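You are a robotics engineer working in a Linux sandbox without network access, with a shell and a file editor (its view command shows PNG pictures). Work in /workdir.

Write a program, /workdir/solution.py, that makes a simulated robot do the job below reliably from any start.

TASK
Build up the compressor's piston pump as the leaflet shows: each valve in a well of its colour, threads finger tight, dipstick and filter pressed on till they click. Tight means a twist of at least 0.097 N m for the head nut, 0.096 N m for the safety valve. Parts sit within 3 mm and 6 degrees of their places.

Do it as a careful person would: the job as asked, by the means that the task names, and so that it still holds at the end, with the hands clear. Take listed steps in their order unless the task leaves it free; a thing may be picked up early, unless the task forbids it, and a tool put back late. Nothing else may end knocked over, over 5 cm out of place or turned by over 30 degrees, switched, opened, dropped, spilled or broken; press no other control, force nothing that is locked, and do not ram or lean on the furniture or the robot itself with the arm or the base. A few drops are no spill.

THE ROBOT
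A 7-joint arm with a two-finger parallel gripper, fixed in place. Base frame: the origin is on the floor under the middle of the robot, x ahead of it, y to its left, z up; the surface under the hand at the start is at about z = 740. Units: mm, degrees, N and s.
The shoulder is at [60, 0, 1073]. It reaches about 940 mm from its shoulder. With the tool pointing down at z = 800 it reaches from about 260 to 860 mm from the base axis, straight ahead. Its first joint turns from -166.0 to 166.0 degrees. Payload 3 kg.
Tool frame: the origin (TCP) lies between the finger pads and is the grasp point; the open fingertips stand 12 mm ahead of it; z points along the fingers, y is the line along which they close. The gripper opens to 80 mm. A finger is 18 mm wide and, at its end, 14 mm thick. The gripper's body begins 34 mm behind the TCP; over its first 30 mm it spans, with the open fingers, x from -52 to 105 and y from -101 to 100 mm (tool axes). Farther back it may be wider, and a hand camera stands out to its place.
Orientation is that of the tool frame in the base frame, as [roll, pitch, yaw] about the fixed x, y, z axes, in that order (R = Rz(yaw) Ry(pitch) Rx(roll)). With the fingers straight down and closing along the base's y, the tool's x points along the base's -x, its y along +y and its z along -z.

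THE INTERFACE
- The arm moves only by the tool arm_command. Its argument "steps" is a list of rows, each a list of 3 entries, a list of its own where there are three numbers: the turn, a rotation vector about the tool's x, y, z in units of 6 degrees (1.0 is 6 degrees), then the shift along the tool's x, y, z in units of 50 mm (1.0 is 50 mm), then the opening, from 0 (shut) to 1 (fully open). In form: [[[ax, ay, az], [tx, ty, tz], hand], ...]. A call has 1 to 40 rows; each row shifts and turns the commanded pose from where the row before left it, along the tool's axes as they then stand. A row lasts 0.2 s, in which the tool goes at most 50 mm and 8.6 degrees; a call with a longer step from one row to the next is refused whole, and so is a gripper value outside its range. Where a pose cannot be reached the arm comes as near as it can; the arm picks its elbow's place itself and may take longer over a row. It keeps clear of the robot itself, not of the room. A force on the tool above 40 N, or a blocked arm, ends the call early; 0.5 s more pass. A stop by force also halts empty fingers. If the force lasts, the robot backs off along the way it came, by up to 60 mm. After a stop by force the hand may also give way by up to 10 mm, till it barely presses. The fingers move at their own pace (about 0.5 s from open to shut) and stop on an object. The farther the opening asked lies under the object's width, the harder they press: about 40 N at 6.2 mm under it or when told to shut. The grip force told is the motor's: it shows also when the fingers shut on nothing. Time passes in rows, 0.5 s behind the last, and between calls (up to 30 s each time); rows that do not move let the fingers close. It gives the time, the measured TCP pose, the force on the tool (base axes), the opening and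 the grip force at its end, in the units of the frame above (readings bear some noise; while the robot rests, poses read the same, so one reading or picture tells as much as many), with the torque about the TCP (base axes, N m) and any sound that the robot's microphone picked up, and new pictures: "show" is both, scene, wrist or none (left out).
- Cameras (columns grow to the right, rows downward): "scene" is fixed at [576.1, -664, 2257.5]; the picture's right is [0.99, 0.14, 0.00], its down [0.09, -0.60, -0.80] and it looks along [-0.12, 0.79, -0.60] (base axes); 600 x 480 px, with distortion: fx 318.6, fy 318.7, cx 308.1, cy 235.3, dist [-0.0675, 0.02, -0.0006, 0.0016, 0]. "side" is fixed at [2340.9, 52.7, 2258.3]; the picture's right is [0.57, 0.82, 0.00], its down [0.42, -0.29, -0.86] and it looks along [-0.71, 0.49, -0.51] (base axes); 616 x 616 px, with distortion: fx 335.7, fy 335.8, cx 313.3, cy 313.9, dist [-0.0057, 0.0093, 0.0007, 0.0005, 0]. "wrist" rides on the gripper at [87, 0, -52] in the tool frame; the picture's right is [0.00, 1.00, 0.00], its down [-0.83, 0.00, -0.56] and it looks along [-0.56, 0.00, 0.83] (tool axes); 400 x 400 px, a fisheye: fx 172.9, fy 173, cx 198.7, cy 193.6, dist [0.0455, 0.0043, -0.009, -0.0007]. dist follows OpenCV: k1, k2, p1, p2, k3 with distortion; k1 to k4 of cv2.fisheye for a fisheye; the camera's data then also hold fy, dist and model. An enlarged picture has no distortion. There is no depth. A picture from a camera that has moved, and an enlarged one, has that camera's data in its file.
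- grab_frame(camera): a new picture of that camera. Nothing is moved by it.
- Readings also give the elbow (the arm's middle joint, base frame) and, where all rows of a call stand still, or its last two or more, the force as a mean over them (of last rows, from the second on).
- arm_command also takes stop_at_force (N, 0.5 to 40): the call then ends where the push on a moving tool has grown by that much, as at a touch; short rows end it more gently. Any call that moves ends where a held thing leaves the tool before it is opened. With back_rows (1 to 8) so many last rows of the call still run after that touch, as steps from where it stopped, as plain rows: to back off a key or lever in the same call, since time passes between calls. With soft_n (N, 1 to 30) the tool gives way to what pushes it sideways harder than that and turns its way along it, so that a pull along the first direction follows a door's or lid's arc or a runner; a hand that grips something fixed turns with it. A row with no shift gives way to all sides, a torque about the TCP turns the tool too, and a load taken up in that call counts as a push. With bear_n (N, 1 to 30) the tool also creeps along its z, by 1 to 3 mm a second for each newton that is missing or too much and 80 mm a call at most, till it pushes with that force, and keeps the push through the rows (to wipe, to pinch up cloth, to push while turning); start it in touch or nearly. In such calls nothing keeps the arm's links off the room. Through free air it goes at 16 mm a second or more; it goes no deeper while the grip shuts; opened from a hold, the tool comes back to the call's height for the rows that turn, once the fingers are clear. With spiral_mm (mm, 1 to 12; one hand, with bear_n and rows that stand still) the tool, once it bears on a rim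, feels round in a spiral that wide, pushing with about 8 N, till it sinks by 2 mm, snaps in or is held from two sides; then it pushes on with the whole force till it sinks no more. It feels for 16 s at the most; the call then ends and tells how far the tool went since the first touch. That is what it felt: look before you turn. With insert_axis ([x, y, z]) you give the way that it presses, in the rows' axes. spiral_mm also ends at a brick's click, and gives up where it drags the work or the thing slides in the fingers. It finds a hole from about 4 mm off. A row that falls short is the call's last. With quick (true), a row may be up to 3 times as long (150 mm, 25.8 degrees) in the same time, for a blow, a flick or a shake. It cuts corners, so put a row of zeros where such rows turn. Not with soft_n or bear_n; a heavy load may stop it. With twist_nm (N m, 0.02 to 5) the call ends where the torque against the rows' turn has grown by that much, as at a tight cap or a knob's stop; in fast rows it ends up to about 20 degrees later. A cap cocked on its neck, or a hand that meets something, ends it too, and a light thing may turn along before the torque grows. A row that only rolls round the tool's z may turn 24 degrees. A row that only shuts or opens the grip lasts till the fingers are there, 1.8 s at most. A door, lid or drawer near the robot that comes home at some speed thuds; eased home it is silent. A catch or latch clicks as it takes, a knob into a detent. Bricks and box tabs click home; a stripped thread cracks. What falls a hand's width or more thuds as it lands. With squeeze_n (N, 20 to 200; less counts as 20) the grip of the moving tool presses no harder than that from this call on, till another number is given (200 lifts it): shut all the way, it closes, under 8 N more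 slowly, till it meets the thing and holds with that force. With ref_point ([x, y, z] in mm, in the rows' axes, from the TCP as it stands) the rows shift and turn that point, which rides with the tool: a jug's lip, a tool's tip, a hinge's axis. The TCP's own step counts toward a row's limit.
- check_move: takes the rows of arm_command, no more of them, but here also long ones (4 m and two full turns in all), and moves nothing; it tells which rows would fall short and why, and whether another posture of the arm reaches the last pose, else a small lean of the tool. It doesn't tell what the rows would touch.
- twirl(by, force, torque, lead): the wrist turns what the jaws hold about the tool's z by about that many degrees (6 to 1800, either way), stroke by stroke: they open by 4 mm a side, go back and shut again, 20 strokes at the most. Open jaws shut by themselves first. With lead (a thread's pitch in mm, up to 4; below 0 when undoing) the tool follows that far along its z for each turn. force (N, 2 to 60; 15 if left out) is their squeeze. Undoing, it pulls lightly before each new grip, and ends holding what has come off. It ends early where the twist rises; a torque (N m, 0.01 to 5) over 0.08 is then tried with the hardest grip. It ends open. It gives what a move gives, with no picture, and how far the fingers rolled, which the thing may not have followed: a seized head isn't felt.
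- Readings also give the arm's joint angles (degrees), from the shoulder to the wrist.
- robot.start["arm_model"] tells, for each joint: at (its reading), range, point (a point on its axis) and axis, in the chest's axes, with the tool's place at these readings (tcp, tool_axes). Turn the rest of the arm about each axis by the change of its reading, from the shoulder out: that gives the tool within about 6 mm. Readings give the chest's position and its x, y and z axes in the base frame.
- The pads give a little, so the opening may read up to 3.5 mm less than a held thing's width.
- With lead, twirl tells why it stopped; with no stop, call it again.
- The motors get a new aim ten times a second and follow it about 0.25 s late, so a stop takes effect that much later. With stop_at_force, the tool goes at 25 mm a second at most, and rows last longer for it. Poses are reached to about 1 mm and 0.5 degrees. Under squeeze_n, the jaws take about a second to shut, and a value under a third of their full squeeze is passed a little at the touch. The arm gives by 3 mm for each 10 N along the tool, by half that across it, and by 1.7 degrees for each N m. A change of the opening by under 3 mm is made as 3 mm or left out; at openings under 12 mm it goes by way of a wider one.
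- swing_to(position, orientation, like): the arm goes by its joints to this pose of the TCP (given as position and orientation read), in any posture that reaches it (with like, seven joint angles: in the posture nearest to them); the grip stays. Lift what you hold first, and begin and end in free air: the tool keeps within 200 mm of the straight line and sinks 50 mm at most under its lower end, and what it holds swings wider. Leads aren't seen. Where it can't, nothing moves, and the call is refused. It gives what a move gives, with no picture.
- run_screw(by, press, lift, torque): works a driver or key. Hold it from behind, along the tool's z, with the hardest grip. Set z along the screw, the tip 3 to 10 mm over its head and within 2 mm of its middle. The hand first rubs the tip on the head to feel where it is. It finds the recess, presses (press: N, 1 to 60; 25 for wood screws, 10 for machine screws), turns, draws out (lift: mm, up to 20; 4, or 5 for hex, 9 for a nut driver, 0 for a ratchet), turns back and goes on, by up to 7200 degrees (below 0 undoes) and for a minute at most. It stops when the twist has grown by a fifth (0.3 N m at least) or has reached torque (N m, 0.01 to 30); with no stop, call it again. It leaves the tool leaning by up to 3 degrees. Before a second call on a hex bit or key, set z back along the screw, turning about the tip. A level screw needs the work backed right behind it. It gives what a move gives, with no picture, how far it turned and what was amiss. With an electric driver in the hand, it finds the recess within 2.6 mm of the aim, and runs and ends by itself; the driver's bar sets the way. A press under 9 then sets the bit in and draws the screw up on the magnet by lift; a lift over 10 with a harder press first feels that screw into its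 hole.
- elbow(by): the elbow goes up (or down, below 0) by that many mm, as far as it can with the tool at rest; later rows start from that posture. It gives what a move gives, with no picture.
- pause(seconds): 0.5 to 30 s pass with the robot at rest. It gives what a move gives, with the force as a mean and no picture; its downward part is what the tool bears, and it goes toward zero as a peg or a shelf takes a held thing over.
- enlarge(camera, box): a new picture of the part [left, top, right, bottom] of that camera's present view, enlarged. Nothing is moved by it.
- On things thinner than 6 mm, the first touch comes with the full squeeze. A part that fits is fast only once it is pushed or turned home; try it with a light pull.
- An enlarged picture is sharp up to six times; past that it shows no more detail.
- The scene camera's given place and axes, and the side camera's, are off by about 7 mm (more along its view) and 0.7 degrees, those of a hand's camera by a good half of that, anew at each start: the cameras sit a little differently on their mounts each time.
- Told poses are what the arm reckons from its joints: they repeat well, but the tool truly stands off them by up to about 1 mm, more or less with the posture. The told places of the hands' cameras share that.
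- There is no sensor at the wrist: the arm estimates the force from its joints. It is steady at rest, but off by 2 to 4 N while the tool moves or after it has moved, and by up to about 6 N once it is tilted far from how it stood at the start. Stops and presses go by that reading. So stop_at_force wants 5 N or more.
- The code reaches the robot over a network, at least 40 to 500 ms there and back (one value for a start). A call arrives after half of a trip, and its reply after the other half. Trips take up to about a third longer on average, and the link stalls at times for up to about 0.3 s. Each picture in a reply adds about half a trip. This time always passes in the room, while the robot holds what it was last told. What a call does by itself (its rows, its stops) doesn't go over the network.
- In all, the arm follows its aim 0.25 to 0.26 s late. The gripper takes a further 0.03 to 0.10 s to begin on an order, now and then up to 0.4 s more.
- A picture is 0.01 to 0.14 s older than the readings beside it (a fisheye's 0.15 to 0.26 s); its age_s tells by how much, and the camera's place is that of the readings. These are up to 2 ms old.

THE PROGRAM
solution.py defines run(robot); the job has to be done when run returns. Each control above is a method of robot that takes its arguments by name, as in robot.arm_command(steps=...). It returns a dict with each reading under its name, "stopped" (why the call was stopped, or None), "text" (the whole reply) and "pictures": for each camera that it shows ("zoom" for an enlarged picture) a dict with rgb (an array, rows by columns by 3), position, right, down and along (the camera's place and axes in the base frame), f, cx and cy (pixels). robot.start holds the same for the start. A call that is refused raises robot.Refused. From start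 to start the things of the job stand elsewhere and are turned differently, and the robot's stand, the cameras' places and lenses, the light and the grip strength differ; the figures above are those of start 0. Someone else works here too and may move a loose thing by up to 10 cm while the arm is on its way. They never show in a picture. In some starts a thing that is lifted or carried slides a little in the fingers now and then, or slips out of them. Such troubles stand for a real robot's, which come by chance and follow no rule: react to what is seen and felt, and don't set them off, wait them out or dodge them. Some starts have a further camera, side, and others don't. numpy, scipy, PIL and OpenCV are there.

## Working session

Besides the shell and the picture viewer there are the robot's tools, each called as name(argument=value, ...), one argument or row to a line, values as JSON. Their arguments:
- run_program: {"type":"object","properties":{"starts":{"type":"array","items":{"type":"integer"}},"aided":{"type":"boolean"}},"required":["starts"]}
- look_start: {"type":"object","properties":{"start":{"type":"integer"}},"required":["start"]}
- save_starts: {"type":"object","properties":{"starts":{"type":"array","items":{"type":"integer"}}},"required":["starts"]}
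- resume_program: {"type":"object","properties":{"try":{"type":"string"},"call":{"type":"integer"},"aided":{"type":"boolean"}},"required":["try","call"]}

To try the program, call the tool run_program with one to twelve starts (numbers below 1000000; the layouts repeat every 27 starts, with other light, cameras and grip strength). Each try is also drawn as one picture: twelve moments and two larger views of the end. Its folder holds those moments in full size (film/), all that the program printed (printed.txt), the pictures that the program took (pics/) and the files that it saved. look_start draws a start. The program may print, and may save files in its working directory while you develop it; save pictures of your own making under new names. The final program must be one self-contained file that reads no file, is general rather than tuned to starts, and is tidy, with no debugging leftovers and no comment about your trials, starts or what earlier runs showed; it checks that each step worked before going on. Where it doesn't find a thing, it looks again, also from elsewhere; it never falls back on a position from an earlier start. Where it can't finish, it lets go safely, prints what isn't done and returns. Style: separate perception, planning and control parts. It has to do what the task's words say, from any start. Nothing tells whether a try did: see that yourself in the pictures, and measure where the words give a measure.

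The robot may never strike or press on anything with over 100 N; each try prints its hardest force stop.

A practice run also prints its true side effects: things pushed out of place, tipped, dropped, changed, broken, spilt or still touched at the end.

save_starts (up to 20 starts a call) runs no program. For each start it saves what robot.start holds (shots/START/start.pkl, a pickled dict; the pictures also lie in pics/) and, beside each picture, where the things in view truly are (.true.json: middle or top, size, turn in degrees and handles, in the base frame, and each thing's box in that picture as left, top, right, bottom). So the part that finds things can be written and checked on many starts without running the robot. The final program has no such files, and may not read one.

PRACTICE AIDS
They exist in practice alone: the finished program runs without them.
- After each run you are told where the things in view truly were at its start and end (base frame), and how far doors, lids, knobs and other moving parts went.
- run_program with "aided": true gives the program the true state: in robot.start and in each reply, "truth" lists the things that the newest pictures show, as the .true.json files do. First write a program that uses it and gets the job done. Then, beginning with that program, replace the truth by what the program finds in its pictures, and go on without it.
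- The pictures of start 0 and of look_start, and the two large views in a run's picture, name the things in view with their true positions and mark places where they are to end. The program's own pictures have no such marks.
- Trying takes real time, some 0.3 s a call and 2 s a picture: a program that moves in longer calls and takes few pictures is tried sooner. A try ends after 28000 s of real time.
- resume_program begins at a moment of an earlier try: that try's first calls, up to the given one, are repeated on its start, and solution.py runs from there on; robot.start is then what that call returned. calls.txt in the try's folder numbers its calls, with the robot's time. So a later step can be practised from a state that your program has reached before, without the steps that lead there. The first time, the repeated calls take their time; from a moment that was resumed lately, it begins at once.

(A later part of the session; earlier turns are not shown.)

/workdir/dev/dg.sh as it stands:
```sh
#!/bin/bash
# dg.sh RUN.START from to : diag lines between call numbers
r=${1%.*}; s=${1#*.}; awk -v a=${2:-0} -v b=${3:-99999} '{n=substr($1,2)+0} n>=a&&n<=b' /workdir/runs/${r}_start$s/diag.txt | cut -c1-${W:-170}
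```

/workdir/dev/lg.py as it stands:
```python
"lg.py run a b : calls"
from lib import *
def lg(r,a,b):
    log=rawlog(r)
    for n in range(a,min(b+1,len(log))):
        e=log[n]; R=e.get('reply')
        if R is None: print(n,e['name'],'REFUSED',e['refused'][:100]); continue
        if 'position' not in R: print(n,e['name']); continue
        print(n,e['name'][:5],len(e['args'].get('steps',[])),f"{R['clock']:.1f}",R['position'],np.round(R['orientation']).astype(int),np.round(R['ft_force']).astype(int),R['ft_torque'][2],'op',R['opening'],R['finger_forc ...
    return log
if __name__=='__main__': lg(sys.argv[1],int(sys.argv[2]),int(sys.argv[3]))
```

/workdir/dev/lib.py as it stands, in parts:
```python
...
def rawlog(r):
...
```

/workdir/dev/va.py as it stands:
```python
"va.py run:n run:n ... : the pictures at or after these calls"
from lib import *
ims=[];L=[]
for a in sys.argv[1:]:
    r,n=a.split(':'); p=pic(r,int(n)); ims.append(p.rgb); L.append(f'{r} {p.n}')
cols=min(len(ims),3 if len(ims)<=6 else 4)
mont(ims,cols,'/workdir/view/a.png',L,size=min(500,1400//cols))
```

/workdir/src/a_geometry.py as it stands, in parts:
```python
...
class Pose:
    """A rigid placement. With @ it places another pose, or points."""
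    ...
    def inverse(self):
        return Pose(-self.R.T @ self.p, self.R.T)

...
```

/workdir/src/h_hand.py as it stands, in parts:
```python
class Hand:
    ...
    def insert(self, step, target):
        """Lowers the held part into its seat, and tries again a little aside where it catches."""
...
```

```bash
cd /workdir; W=200 dev/dg.sh 049.41 1010 1046 | grep -v "doubt\|seen" | head -24; cd dev; python lg.py 049.41 1018 1040 | cut -c1-170; python va.py 049.41:955 049.41:957 049.41:959 049.41:961 049.41:1001 049.41:1003
```

```text
[1017 2170s]       held [ 6.3 -0.1 -0.4 -0.1 -0.2 29.8] 0.88 lag [-0.4  1.   0.2] F [ 0. -2. -3.] 
[1017 2170s]     took ag 0.88 off [ 0.4  0.6 -0.8] op 18.2
[1017 2170s]     way (29, [27, 36, 49, 95, 185, 208, 208, 208, 208, 208]) cpu 1.2
[1019 2179s]     carried; q [-50.6, 39.0, 52.6, 121.1, 38.3, 81.6, -136.1]
[1020 2179s]     host off=[-0.04 -0.22  0.19] agreement=0.88
[1022 2181s]       held [ 6.8 -0.2  0.2 -0.2 -0.1 29.6] 0.66 lag [-0.7  0.1 -1.4] F [ 0. -1. -1.] 
[1024 2182s]       held [ 6.   0.6  0.7  1.2  1.1 30.4] 0.50 lag [-0.2  0.6 -2. ] F [ 0.  0. -1.] 
[1027 2187s]    !! look_at_held Trouble('it cannot be made out between the fingers')
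[1027 2187s]     way (32, [178, 203, 193, 149, 136, 112, 84, 53, 33, 33, 33]) cpu 1.2
[1029 2191s]    !! carry Trouble('the arm did not get through: stopped in row 4: the force on the tool passed its limit at 62 N (the readings are from after the stop); the commanded pose is now the me
[1029 2191s]     way (28, [200, 204, 193, 154, 137, 49, 35, 33, 33, 33]) cpu 1.2
[1031 2195s]    !! carry Trouble('the arm did not get through: stopped in row 4: the force on the tool passed its limit at 62 N (the readings are from after the stop); the commanded pose is now the me
[1031 2195s]     way (31, [201, 204, 181, 147, 134, 98, 84, 53, 33, 33, 33]) cpu 1.3
[1033 2199s]    !! carry Trouble('the arm did not get through: stopped in row 4: the force on the tool passed its limit at 52 N (the readings are from after the stop); the commanded pose is now the me
[1033 2199s]     way (28, [202, 205, 194, 152, 135, 49, 35, 33, 33, 33]) cpu 1.0
[1035 2202s]    !! carry Trouble('the arm did not get through: stopped in row 3: the force on the tool passed its limit at 47 N (the readings are from after the stop); the commanded pose is now the me
[1035 2202s]     way (28, [203, 205, 196, 152, 135, 49, 35, 33, 33, 33]) cpu 1.3
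[1037 2206s]    !! carry Trouble('the arm did not get through: stopped in row 4: the force on the tool passed its limit at 57 N (the readings are from after the stop); the commanded pose is now the me
[1037 2206s]     way (28, [203, 205, 194, 151, 135, 49, 35, 33, 33, 33]) cpu 1.2
[1039 2210s]    !! carry Trouble('the arm did not get through: stopped in row 3: the force on the tool passed its limit at 49 N (the readings are from after the stop); the commanded pose is now the me
[1039 2210s]     way (28, [203, 204, 195, 151, 135, 49, 35, 33, 33, 33]) cpu 1.1
[1041 2214s]    !! carry Trouble('the arm did not get through: stopped in row 3: the force on the tool passed its limit at 49 N (the readings are from after the stop); the commanded pose is now the me
[1041 2214s]     way (28, [204, 204, 197, 150, 134, 49, 35, 33, 33, 33]) cpu 1.1
[1043 2217s]    !! carry Trouble('the arm did not get through: stopped in row 3: the force on the tool passed its limit at 48 N (the readings are from after the stop); the commanded pose is now the me
1018 check_move
1019 arm_c 35 2179.0 [503.9, 169.7, 949.2] [179  81 -61] [ 1  2 -2] 0.19 op 18.2 27.3  
1020 enlarge
1021 arm_c 5 2180.7 [504.0, 169.9, 936.4] [179  81 -61] [ 0 -1 -1] -0.07 op 18.2 26.9  
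1022 enlarge
1023 arm_c 4 2182.5 [503.0, 169.1, 928.9] [179  81 -61] [ 0  0 -1] -0.1 op 18.2 27.3  
1024 enlarge
1025 arm_c 10 2185.5 [503.6, 169.7, 920.2] [-175   82  -55] [-1  0  2] -0.12 op 18.2 26.8  
1026 arm_c 3 2186.6 [503.6, 169.7, 920.2] [-175   82  -55] [0 0 2] -0.11 op 18.2 26.4  
1027 enlarge
1028 check_move
1029 arm_c 36 2191.0 [503.7, 170.6, 940.5] [172  77 -68] [-4 -4 -4] 0.12 op 11.8 26.6  stopped in row 4: the force on the tool passed its
1030 check_move
1031 arm_c 35 2194.8 [503.4, 171.7, 941.2] [164  71 -74] [-4 -4  1] 0.14 op 12.2 27.4  stopped in row 4: the force on the tool passed its
1032 check_move
1033 arm_c 35 2198.8 [503.6, 172.7, 942.4] [162  65 -75] [-4 -6 -2] -0.08 op 12.2 26.8  stopped in row 4: the force on the tool passed its
1034 check_move
1035 arm_c 36 2202.4 [503.5, 173.4, 943.0] [161  61 -76] [-4 -5  1] -0.12 op 12.2 26.9  stopped in row 3: the force on the tool passed its
1036 check_move
1037 arm_c 36 2206.2 [503.5, 174.3, 943.5] [159  56 -78] [-4 -5  0] 0.1 op 12.5 26.6  stopped in row 4: the force on the tool passed its
1038 check_move
1039 arm_c 35 2209.9 [503.5, 175.1, 943.6] [158  53 -78] [-4 -6 -1] 0.02 op 12.8 26.9  stopped in row 3: the force on the tool passed its
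1040 check_move
```

View /workdir/view/a.png

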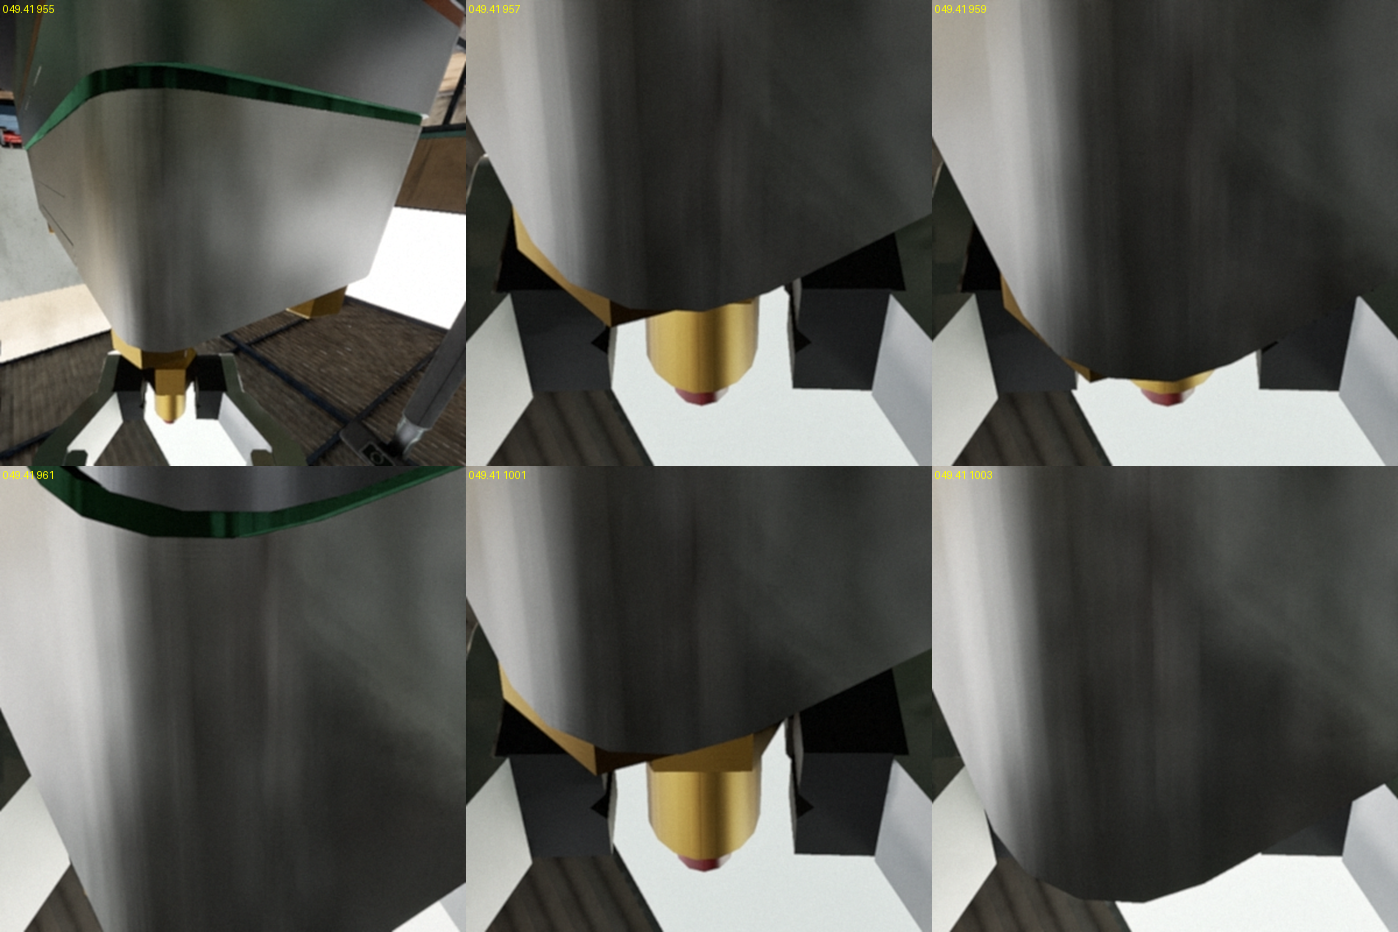

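```bash
cd /workdir; echo 58; grep -n "SAFETY\|NUDGE\|!!\|stray safety.*0\.[4-9]\|moving safety\|dragged" runs/049_start58/diag.txt | awk -F'[][ ]' '$2>830' | cut -c1-175 | head -34; echo 53; W=190 dev/dg.sh 049.53 440 560 | grep -v "doubt\|seen\|stray.* 0\.[012]" | tail -42
```

```text
58
420:[846 1857s]   stray safety valve 0.66 [523.  695.4 749.8] tilt 90 ('true', [524.0, 697.0, 748.0], 90)
422:[846 1857s] moving safety valve r 814 None cpu 1
423:[846 1857s] NUDGE ('top', array([-4., -1., 24.]), 20, array([-130.,   11.,    0.])) cpu 45
424:[855 1916s]     dragged [([-2.0, -1.0, 6.0], ''), ([1.0, 1.0, 1.0], ''), ([2.0, -0.0, -0.0], '')]
433:[872 1942s]   stray safety valve 0.65 [526.  696.8 749.9] tilt 90 ('true', [527.0, 698.0, 748.0], 90)
435:[872 1942s] moving safety valve r 817 None cpu 1
436:[872 1942s] NUDGE ('side', array([-8., -2., 32.]), 45, array([-130.,   11.,    0.])) cpu 42
437:[880 1998s]     dragged [([-0.0, -1.0, 2.0], ''), ([-0.0, -2.0, 0.0], ''), ([-0.0, -0.0, -0.0], '')]
446:[897 2026s]   stray safety valve 0.64 [526.1 697.3 749.4] tilt 90 ('true', [527.0, 698.0, 748.0], 90)
448:[897 2026s] moving safety valve r 817 None cpu 1
449:[897 2026s] NUDGE ('side', array([ 19., -14.,  18.]), 31, array([-130.,   11.,    0.])) cpu 59
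450:[905 2082s]     dragged [([-0.0, 0.0, 2.0], ''), ([-1.0, 0.0, 0.0], ''), ([-0.0, -1.0, 1.0], '')]
460:[923 2110s]   stray safety valve 0.66 [482.4 717.5 749.7] tilt 90 ('true', [483.0, 718.0, 748.0], 90)
462:[923 2110s] moving safety valve r 817 lean 108 [ 0.  0. 17.] w 17 roll 0 skew -30 rake 0 floor 1.5 cpu 0
463:[923 2110s] SAFETY VALVE MOVE r 817 lean 108 [ 0.  0. 17.] w 17 roll 0 skew -30 rake 0 floor 1.5 cpu 1
469:[937 2151s] SAFETY VALVE direct r 677 lean 81 [ 0.  0. 21.] w 17 roll 0 skew -30 rake 0 floor 1.5 cpu 1
473:[945 2166s]    !! carry OutOfReach('a pose is out of reach')
477:[951 2180s] SAFETY VALVE direct r 677 lean 81 [ 0.  0. 21.] w 17 roll 0 skew -30 rake 0 floor 1.5 cpu 1
481:[959 2195s]    !! carry OutOfReach('a pose is out of reach')
485:[965 2210s] SAFETY VALVE direct r 677 lean 81 [ 0.  0. 21.] w 17 roll 0 skew 30 rake 0 floor 1.5 cpu 2
489:[973 2224s]    !! carry OutOfReach('a pose is out of reach')
493:[979 2240s] SAFETY VALVE direct r 677 lean 81 [ 0.  0. 21.] w 17 roll 0 skew -30 rake 0 floor 1.5 cpu 2
497:[987 2255s]    !! carry OutOfReach('a pose is out of reach')
501:[993 2294s] moving safety valve r 677 lean 90 [ 0.  0. 17.] w 17 roll 0 skew -30 rake 0 floor 1.5 cpu 0
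502:[993 2294s] SAFETY VALVE MOVE r 677 lean 90 [ 0.  0. 17.] w 17 roll 0 skew -30 rake 0 floor 1.5 cpu 2
508:[1007 2349s] moving safety valve r 677 lean 90 [ 0.  0. 17.] w 17 roll 0 skew -30 rake 0 floor 1.5 cpu 0
509:[1007 2349s] SAFETY VALVE MOVE r 677 lean 90 [ 0.  0. 17.] w 17 roll 0 skew -30 rake 0 floor 1.5 cpu 3
515:[1021 2404s] moving safety valve r 677 lean 90 [ 0.  0. 17.] w 17 roll 0 skew -30 rake 0 floor 1.5 cpu 0
516:[1021 2404s] SAFETY VALVE MOVE r 677 lean 90 [ 0.  0. 17.] w 17 roll 0 skew -30 rake 0 floor 1.5 cpu 2
522:[1035 2459s] moving safety valve r 677 lean 90 [ 0.  0. 17.] w 17 roll 0 skew -30 rake 0 floor 1.5 cpu 0
523:[1035 2459s] SAFETY VALVE MOVE r 677 lean 90 [ 0.  0. 17.] w 17 roll 0 skew -30 rake 0 floor 1.5 cpu 2
529:[1049 2513s]    !! run Unfinished('the safety valve could not be fitted')
53
[443 894s]   stray cylinder head 0.39 [384.3 469.8 899.6] tilt 136 ('true', [383.0, 488.0, 910.0], 59)
[443 894s] searched; lacks [] cpu 58
[443 894s] moving cylinder head r 586 None cpu 0
[443 894s] NUDGE ('side', array([ 34., 127., -14.]), 0, array([ -34., -126.,    0.])) cpu 2
[450 927s]     dragged [([0.0, 0.0, 0.0], ''), ([0.0, 1.0, 0.0], ''), ([-1.0, -1.0, 1.0], 'stopped in row 12: the force on the tool changed by as much ')]
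[450 927s]    lost at [361. 382. 900.] pump frame [ 86. -75.  49.]
[464 965s]    !! search Trouble('the arm did not get through: stopped in row 7: the force on the tool passed its limit at 45 N (the readings are from after the stop); the commanded pose is n
[480 1007s]    !! search Trouble('the arm did not get through: stopped in row 5: the force on the tool passed its limit at 109 N (the readings are from after the stop); the commanded pose is
[525 1130s]   stray cylinder head 0.34 [620.8 578.4 762.2] tilt 10 ('true', [368.0, 468.0, 907.0], 60)
```

```bash
cd /workdir; echo 55; grep -n -B5 -A3 "slipped" runs/049_start55/diag.txt | tail -12 | cut -c1-170; echo 63;  grep -n -A3 "INJECT head nut" runs/049_start63/diag.txt | tail -4 | cut -c1-170; cd dev; cat > /tmp/t9.py <<'EOF'
import sys; sys.path.insert(0,'/workdir/dev')
from lib import *
for r,n0 in (('049.63',860),('049.55',1000)):
    log=rawlog(r); seen={}
    pump=Pose(*[w for x in log for u,w in x.get('tags',[]) if u=='scene'][0]['pump'])
    for n,e in enumerate(log):
        for t in (e.get('reply',{}).get('truth') or []) if n>n0 else []:
            if t['name']=='head nut': seen.setdefault(tuple(np.round((pump.inverse()@np.array(t['centre']))/3).astype(int)*3),[]).append((n,t['tilt']))
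    print(r)
    for k,v in seen.items():
        if len(v)>3: print('  ',[int(x) for x in k],len(v),v[0],v[-1])
EOF
timeout 200 python /tmp/t9.py
```

```text
55
135-[313 637s]   seen dipstick 0.98 0.83 [742. 304. 751.]
136-[314 637s]   seen dipstick 0.94 0.85 [765. 319. 751.]
--
341-[695 1401s] STEP cylinder head 21 calls
342-[695 1401s] HEAD NUT direct r 569 lean 0 [ 0.   0.  13.5] w 13 roll 0 skew 0 rake 0 floor 1.5 cpu 0
343-[703 1416s]       held [ 0.3  0.   0.2 -0.6 -0.3  0.2] 0.45 lag [0.1 0.6 0.6] F [-0.  2. -2.] 
344-[703 1416s]     took ag 0.45 off [1.9 0.6 0. ] op 12.5
345-[703 1416s]     way (41, [26, 31, 44, 44, 31, 31, 31, 86, 140, 194, 194, 194, 194, 194]) cpu 0.6
346:[705 1425s]    !! carry Lost('it slipped out of the fingers')
347-[706 1427s]    lost at [469. 287. 934.] pump frame [ 29. -65.  81.]
348-[711 1435s]   seen head nut 0.84 0.56 [390. 250. 747.]
349-[712 1435s]   doubt head nut 0.69 0.41 [707. 128. 746.]
63
360:[840 1778s] INJECT head nut row 7 height 85
361-[840 1778s]    !! carry Lost('injected')
362-[841 1780s]    lost at [294. 350. 825.] pump frame [  61. -144.  -27.]
363-[846 1788s]   seen head nut 0.90 0.58 [320. 323. 745.]
049.63
   [-51, 21, 45] 156 (861, 0) (1016, 0)
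   [234, -498, -801] 152 (861, 90) (1016, 90)
   [57, -18, 45] 38 (861, 0) (1011, 0)
   [99, -144, -108] 21 (869, 0) (928, 0)
   [237, -498, -801] 4 (913, 90) (1011, 90)
   [-57, -18, 51] 7 (940, 0) (946, 0)
   [-57, -18, 45] 37 (950, 0) (1009, 0)
049.55
   [57, -18, 42] 497 (1001, 0) (1497, 0)
   [408, -1020, -846] 497 (1001, 90) (1497, 90)
   [201, -162, -108] 10 (1001, 0) (1010, 0)
   [-51, 18, 42] 497 (1001, 0) (1497, 0)
   [-57, -18, 51] 5 (1021, 0) (1025, 0)
   [-57, -18, 48] 4 (1026, 0) (1029, 0)
   [-57, -18, 45] 4 (1030, 0) (1033, 0)
   [-57, -18, 42] 464 (1034, 0) (1497, 0)
```

```bash
cd /workdir; wc -l src/*.py; cat src/i_job.py
```

```text
   101 src/a_geometry.py
   181 src/b_shapes.py
   113 src/c_models.py
   127 src/c_q_kinds.py
   211 src/d_perception.py
   113 src/d_spot.py
   188 src/d_z_scene.py
   595 src/e_planning.py
   207 src/f_control.py
   226 src/g_scout.py
   225 src/h_hand.py
   192 src/i_job.py
  2479 total


# ======================================================================================
# The job
# ======================================================================================

class Job:
    """Goes through the leaflet's steps, and checks each before the next."""

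    ROUNDS = 30

    def __init__(self, robot):
        self.scene, self.arm = Scene(), Arm(robot)
        self.eye, self.planner = Eye(robot, self.arm), Planner(self.arm.kinematics, self.scene)
        self.scout = Scout(self.arm, self.eye, self.scene, self.planner)
        self.hand = Hand(self.arm, self.eye, self.scene, self.planner)
        self.steps = leaflet_steps()
        self.part = None  # the part that is being worked on
        self.missed = None  # the kinds that have to be searched for, and where to begin

    def run(self):
        self.scout.find_pump()
        self.scout.search(BENCH_KINDS)
        for part, step in self.planner.awkward(self.steps):
            self.persist(step, functools.partial(self.clear_out, part, part.middle))
        valve_steps = [step for step in self.steps if step.kind.shape is VALVE]
        while self.steps:
            for step in valve_steps if self.steps[0].kind is MINT_KIND else ():
                self.review(step)
            self.persist(self.steps[0], self.fit)
            self.steps.pop(0)

    def review(self, step):
        """Checks a part once more before it is covered, and fits it anew if it has left its seat."""
        part = min(self.scene.fitted, key=lambda part: np.linalg.norm(part.pose.p - self.seat_of(step).p))
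        self.scene.fitted.remove(part)
        self.scene.loose.append(part)
        self.steps.insert(0, step)
        self.persist(step, self.fit)
        self.steps.pop(0)

    def persist(self, step, action):
        """Repeats an action for a step till it says that it is done, and mends what goes wrong."""
        self.planner.letdowns.clear()
        for _ in range(self.ROUNDS):
            self.hand.goal = None
            try:
                if self.hand.part:
                    self.put_down(step)
                elif self.missed:
                    self.scout.search(*self.missed, self.levels(step))
                    self.missed = None
                elif action(step):
                    return
            except Trouble as trouble:
                print(f"The {step.kind.name}: {trouble}.")
                if self.hand.goal and type(trouble) is not Lost:
                    self.planner.letdowns.append(self.hand.goal)
                if isinstance(trouble, Missing):
                    self.scout.misses.append(self.part)
                if isinstance(trouble, Lost) and self.part in self.scene.loose:
                    self.lose()
        raise Unfinished(f"the {step.kind.name} could not be fitted")

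    def lose(self):
        """Gives up the present part's place, and has it searched for where it was last."""
        arm, hand = self.arm, self.hand
        self.scene.forget(self.part)
        self.missed = ([self.part.kind], arm.pose.p if hand.part else self.part.middle)
        if arm.opening_aim == 0:
            hand.open(max(hand.grasp.width, arm.opening) + 6)

    def seat_of(self, step):
        return self.scene.pump.pose @ Pose(step.seat)

    def levels(self, step):
        """The heights on the pump at which a step's part may come to lie."""
        tops = [part.pose.p[2] + 2 * part.shape.solids[0].half[2]
                for part in self.scene.fitted if part.kind.period == 360]
        deck = self.scene.pump.pose.p[2]
        levels = [self.seat_of(step).p[2] + step.kind.shape.low[2] + 3, max([deck, *tops]),
                  deck + STUD_TOP, deck + SHELF, deck + OIL_HOLE[2]]
        return [level for k, level in enumerate(levels) if all(abs(level - other) > 8 for other in levels[:k])]

    def clear_out(self, part, place, step):
        """Moves a part from its place to a better one while the pump is still low, if that can be done."""
        plan = part in self.scene.loose and apart(part.middle, place) < 10 and self.planner.moving(part, step)
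        if plan:
            self.part = part
            self.hand.take(part, plan, step.squeeze)
        return not plan

    def put_down(self, step):
        hand, part = self.hand, self.hand.part
        target = self.planner.placing(part, hand.held, hand.grasp.opening, step, self.seat_of(step))
        if target is None:
            raise Unfinished(f"there is no place to put the {part.kind.name} down")
        hand.set_down(target)
        if rests_so(part.kind, target, self.scene.level):
            part.pose = target.shifted((self.scene.level - part.bottom) * Z)
        else:
            self.lose()

    def fit(self, step):
        """Takes a step's part a stage further. Returns whether it then sits as it should."""
        hand, seat = self.hand, self.seat_of(step)
        if not self.scene.of_kind(step.kind):
            self.scene.strayed.add(step.kind)
            self.scout.search([step.kind])
        parts = sorted(self.scene.of_kind(step.kind), key=lambda part: abs(radius_of(part.pose.p) - 550))
        if not parts:
            raise Unfinished(f"no {step.kind.name} was found")
        self.part = min(parts, key=lambda part: step.height_in(seat, part.pose))
        height = step.height_in(seat, self.part.pose)
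        if step.finish == "screw" and height < step.rest + 2:
            self.screw(step, seat, min(height, step.rest))
        elif step.finish != "lay" or height > SEATED:
            self.part, plan = self.choose(parts, step, seat)
            if plan is None:
                self.draw_clear()
                return False
            hand.take(self.part, plan, step.squeeze)
            if plan.target is None:
                return False
            self.seat(step, plan.target)
        if not self.scout.inspect(self.part, step, seat) and step.finish == "lay":
            raise Lost("it cannot be made out in its place")
        if step.height_in(seat, self.part.pose) > SEATED:
            raise Trouble("it does not sit in its place")
        self.scene.loose.remove(self.part)
        self.scene.fitted.append(self.part)
        return True

    def choose(self, parts, step, seat):
        """One of these parts and a plan for it, if possible one that takes it straight to its seat."""
        for planning in (functools.partial(self.planner.fitting, seat=seat), self.planner.moving):
            for part in parts:
                plan = planning(part, step)
                if plan:
                    return part, plan
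        return parts[0], None

    def draw_clear(self):
        nudge = self.planner.nudging(self.part)
        if nudge is None:
            self.planner.letdowns.clear()
            self.scene.replace(UNSEEN)
            raise Missing("the hand cannot get at it")
        self.hand.nudge(nudge)
        self.planner.letdowns.append(nudge.tool)
        self.part.pose = self.part.pose.shifted(0.7 * nudge.shift)
        self.lose()

    def seat(self, step, target):
        """Brings the held part into its seat, finishes it as its step says, and lets go."""
        self.hand.insert(step, target)
        self.part.pose = target
        if step.finish == "screw":
            self.screw(step, target, step.rest)
            return
        if step.finish == "press":
            self.hand.press(target)
        self.hand.let_go(step.gap)

    def screw(self, step, target, height):
        self.part.pose = target
        try:
            self.hand.screw(step, target, height)
        except Trouble as trouble:
            self.hand.open(step.fitting[0].width + 2 * step.gap)
            is_there = self.scout.look_round_seat(self.part, step)
            raise (Trouble if is_there else Lost)(str(trouble)) from None

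    def stand_down(self):
        """Puts down what the hand may hold, and leaves it high over the bench."""
        hand = self.hand
        for action in (lambda: hand.part and self.put_down(self.steps[0]),
                       lambda: hand.part and hand.set_down_here(), self.arm.rise):
            try:
                action()
            except (Trouble, Unfinished) as trouble:
                print(f"While standing down: {trouble}.")


def run(robot):
    job = Job(robot)
    try:
        job.run()
    except (Trouble, Unfinished, robot.Refused) as trouble:
        print(f"Stopped: {trouble}.")
        print("Not done:", ", ".join(step.kind.name for step in job.steps))
    job.stand_down()
```

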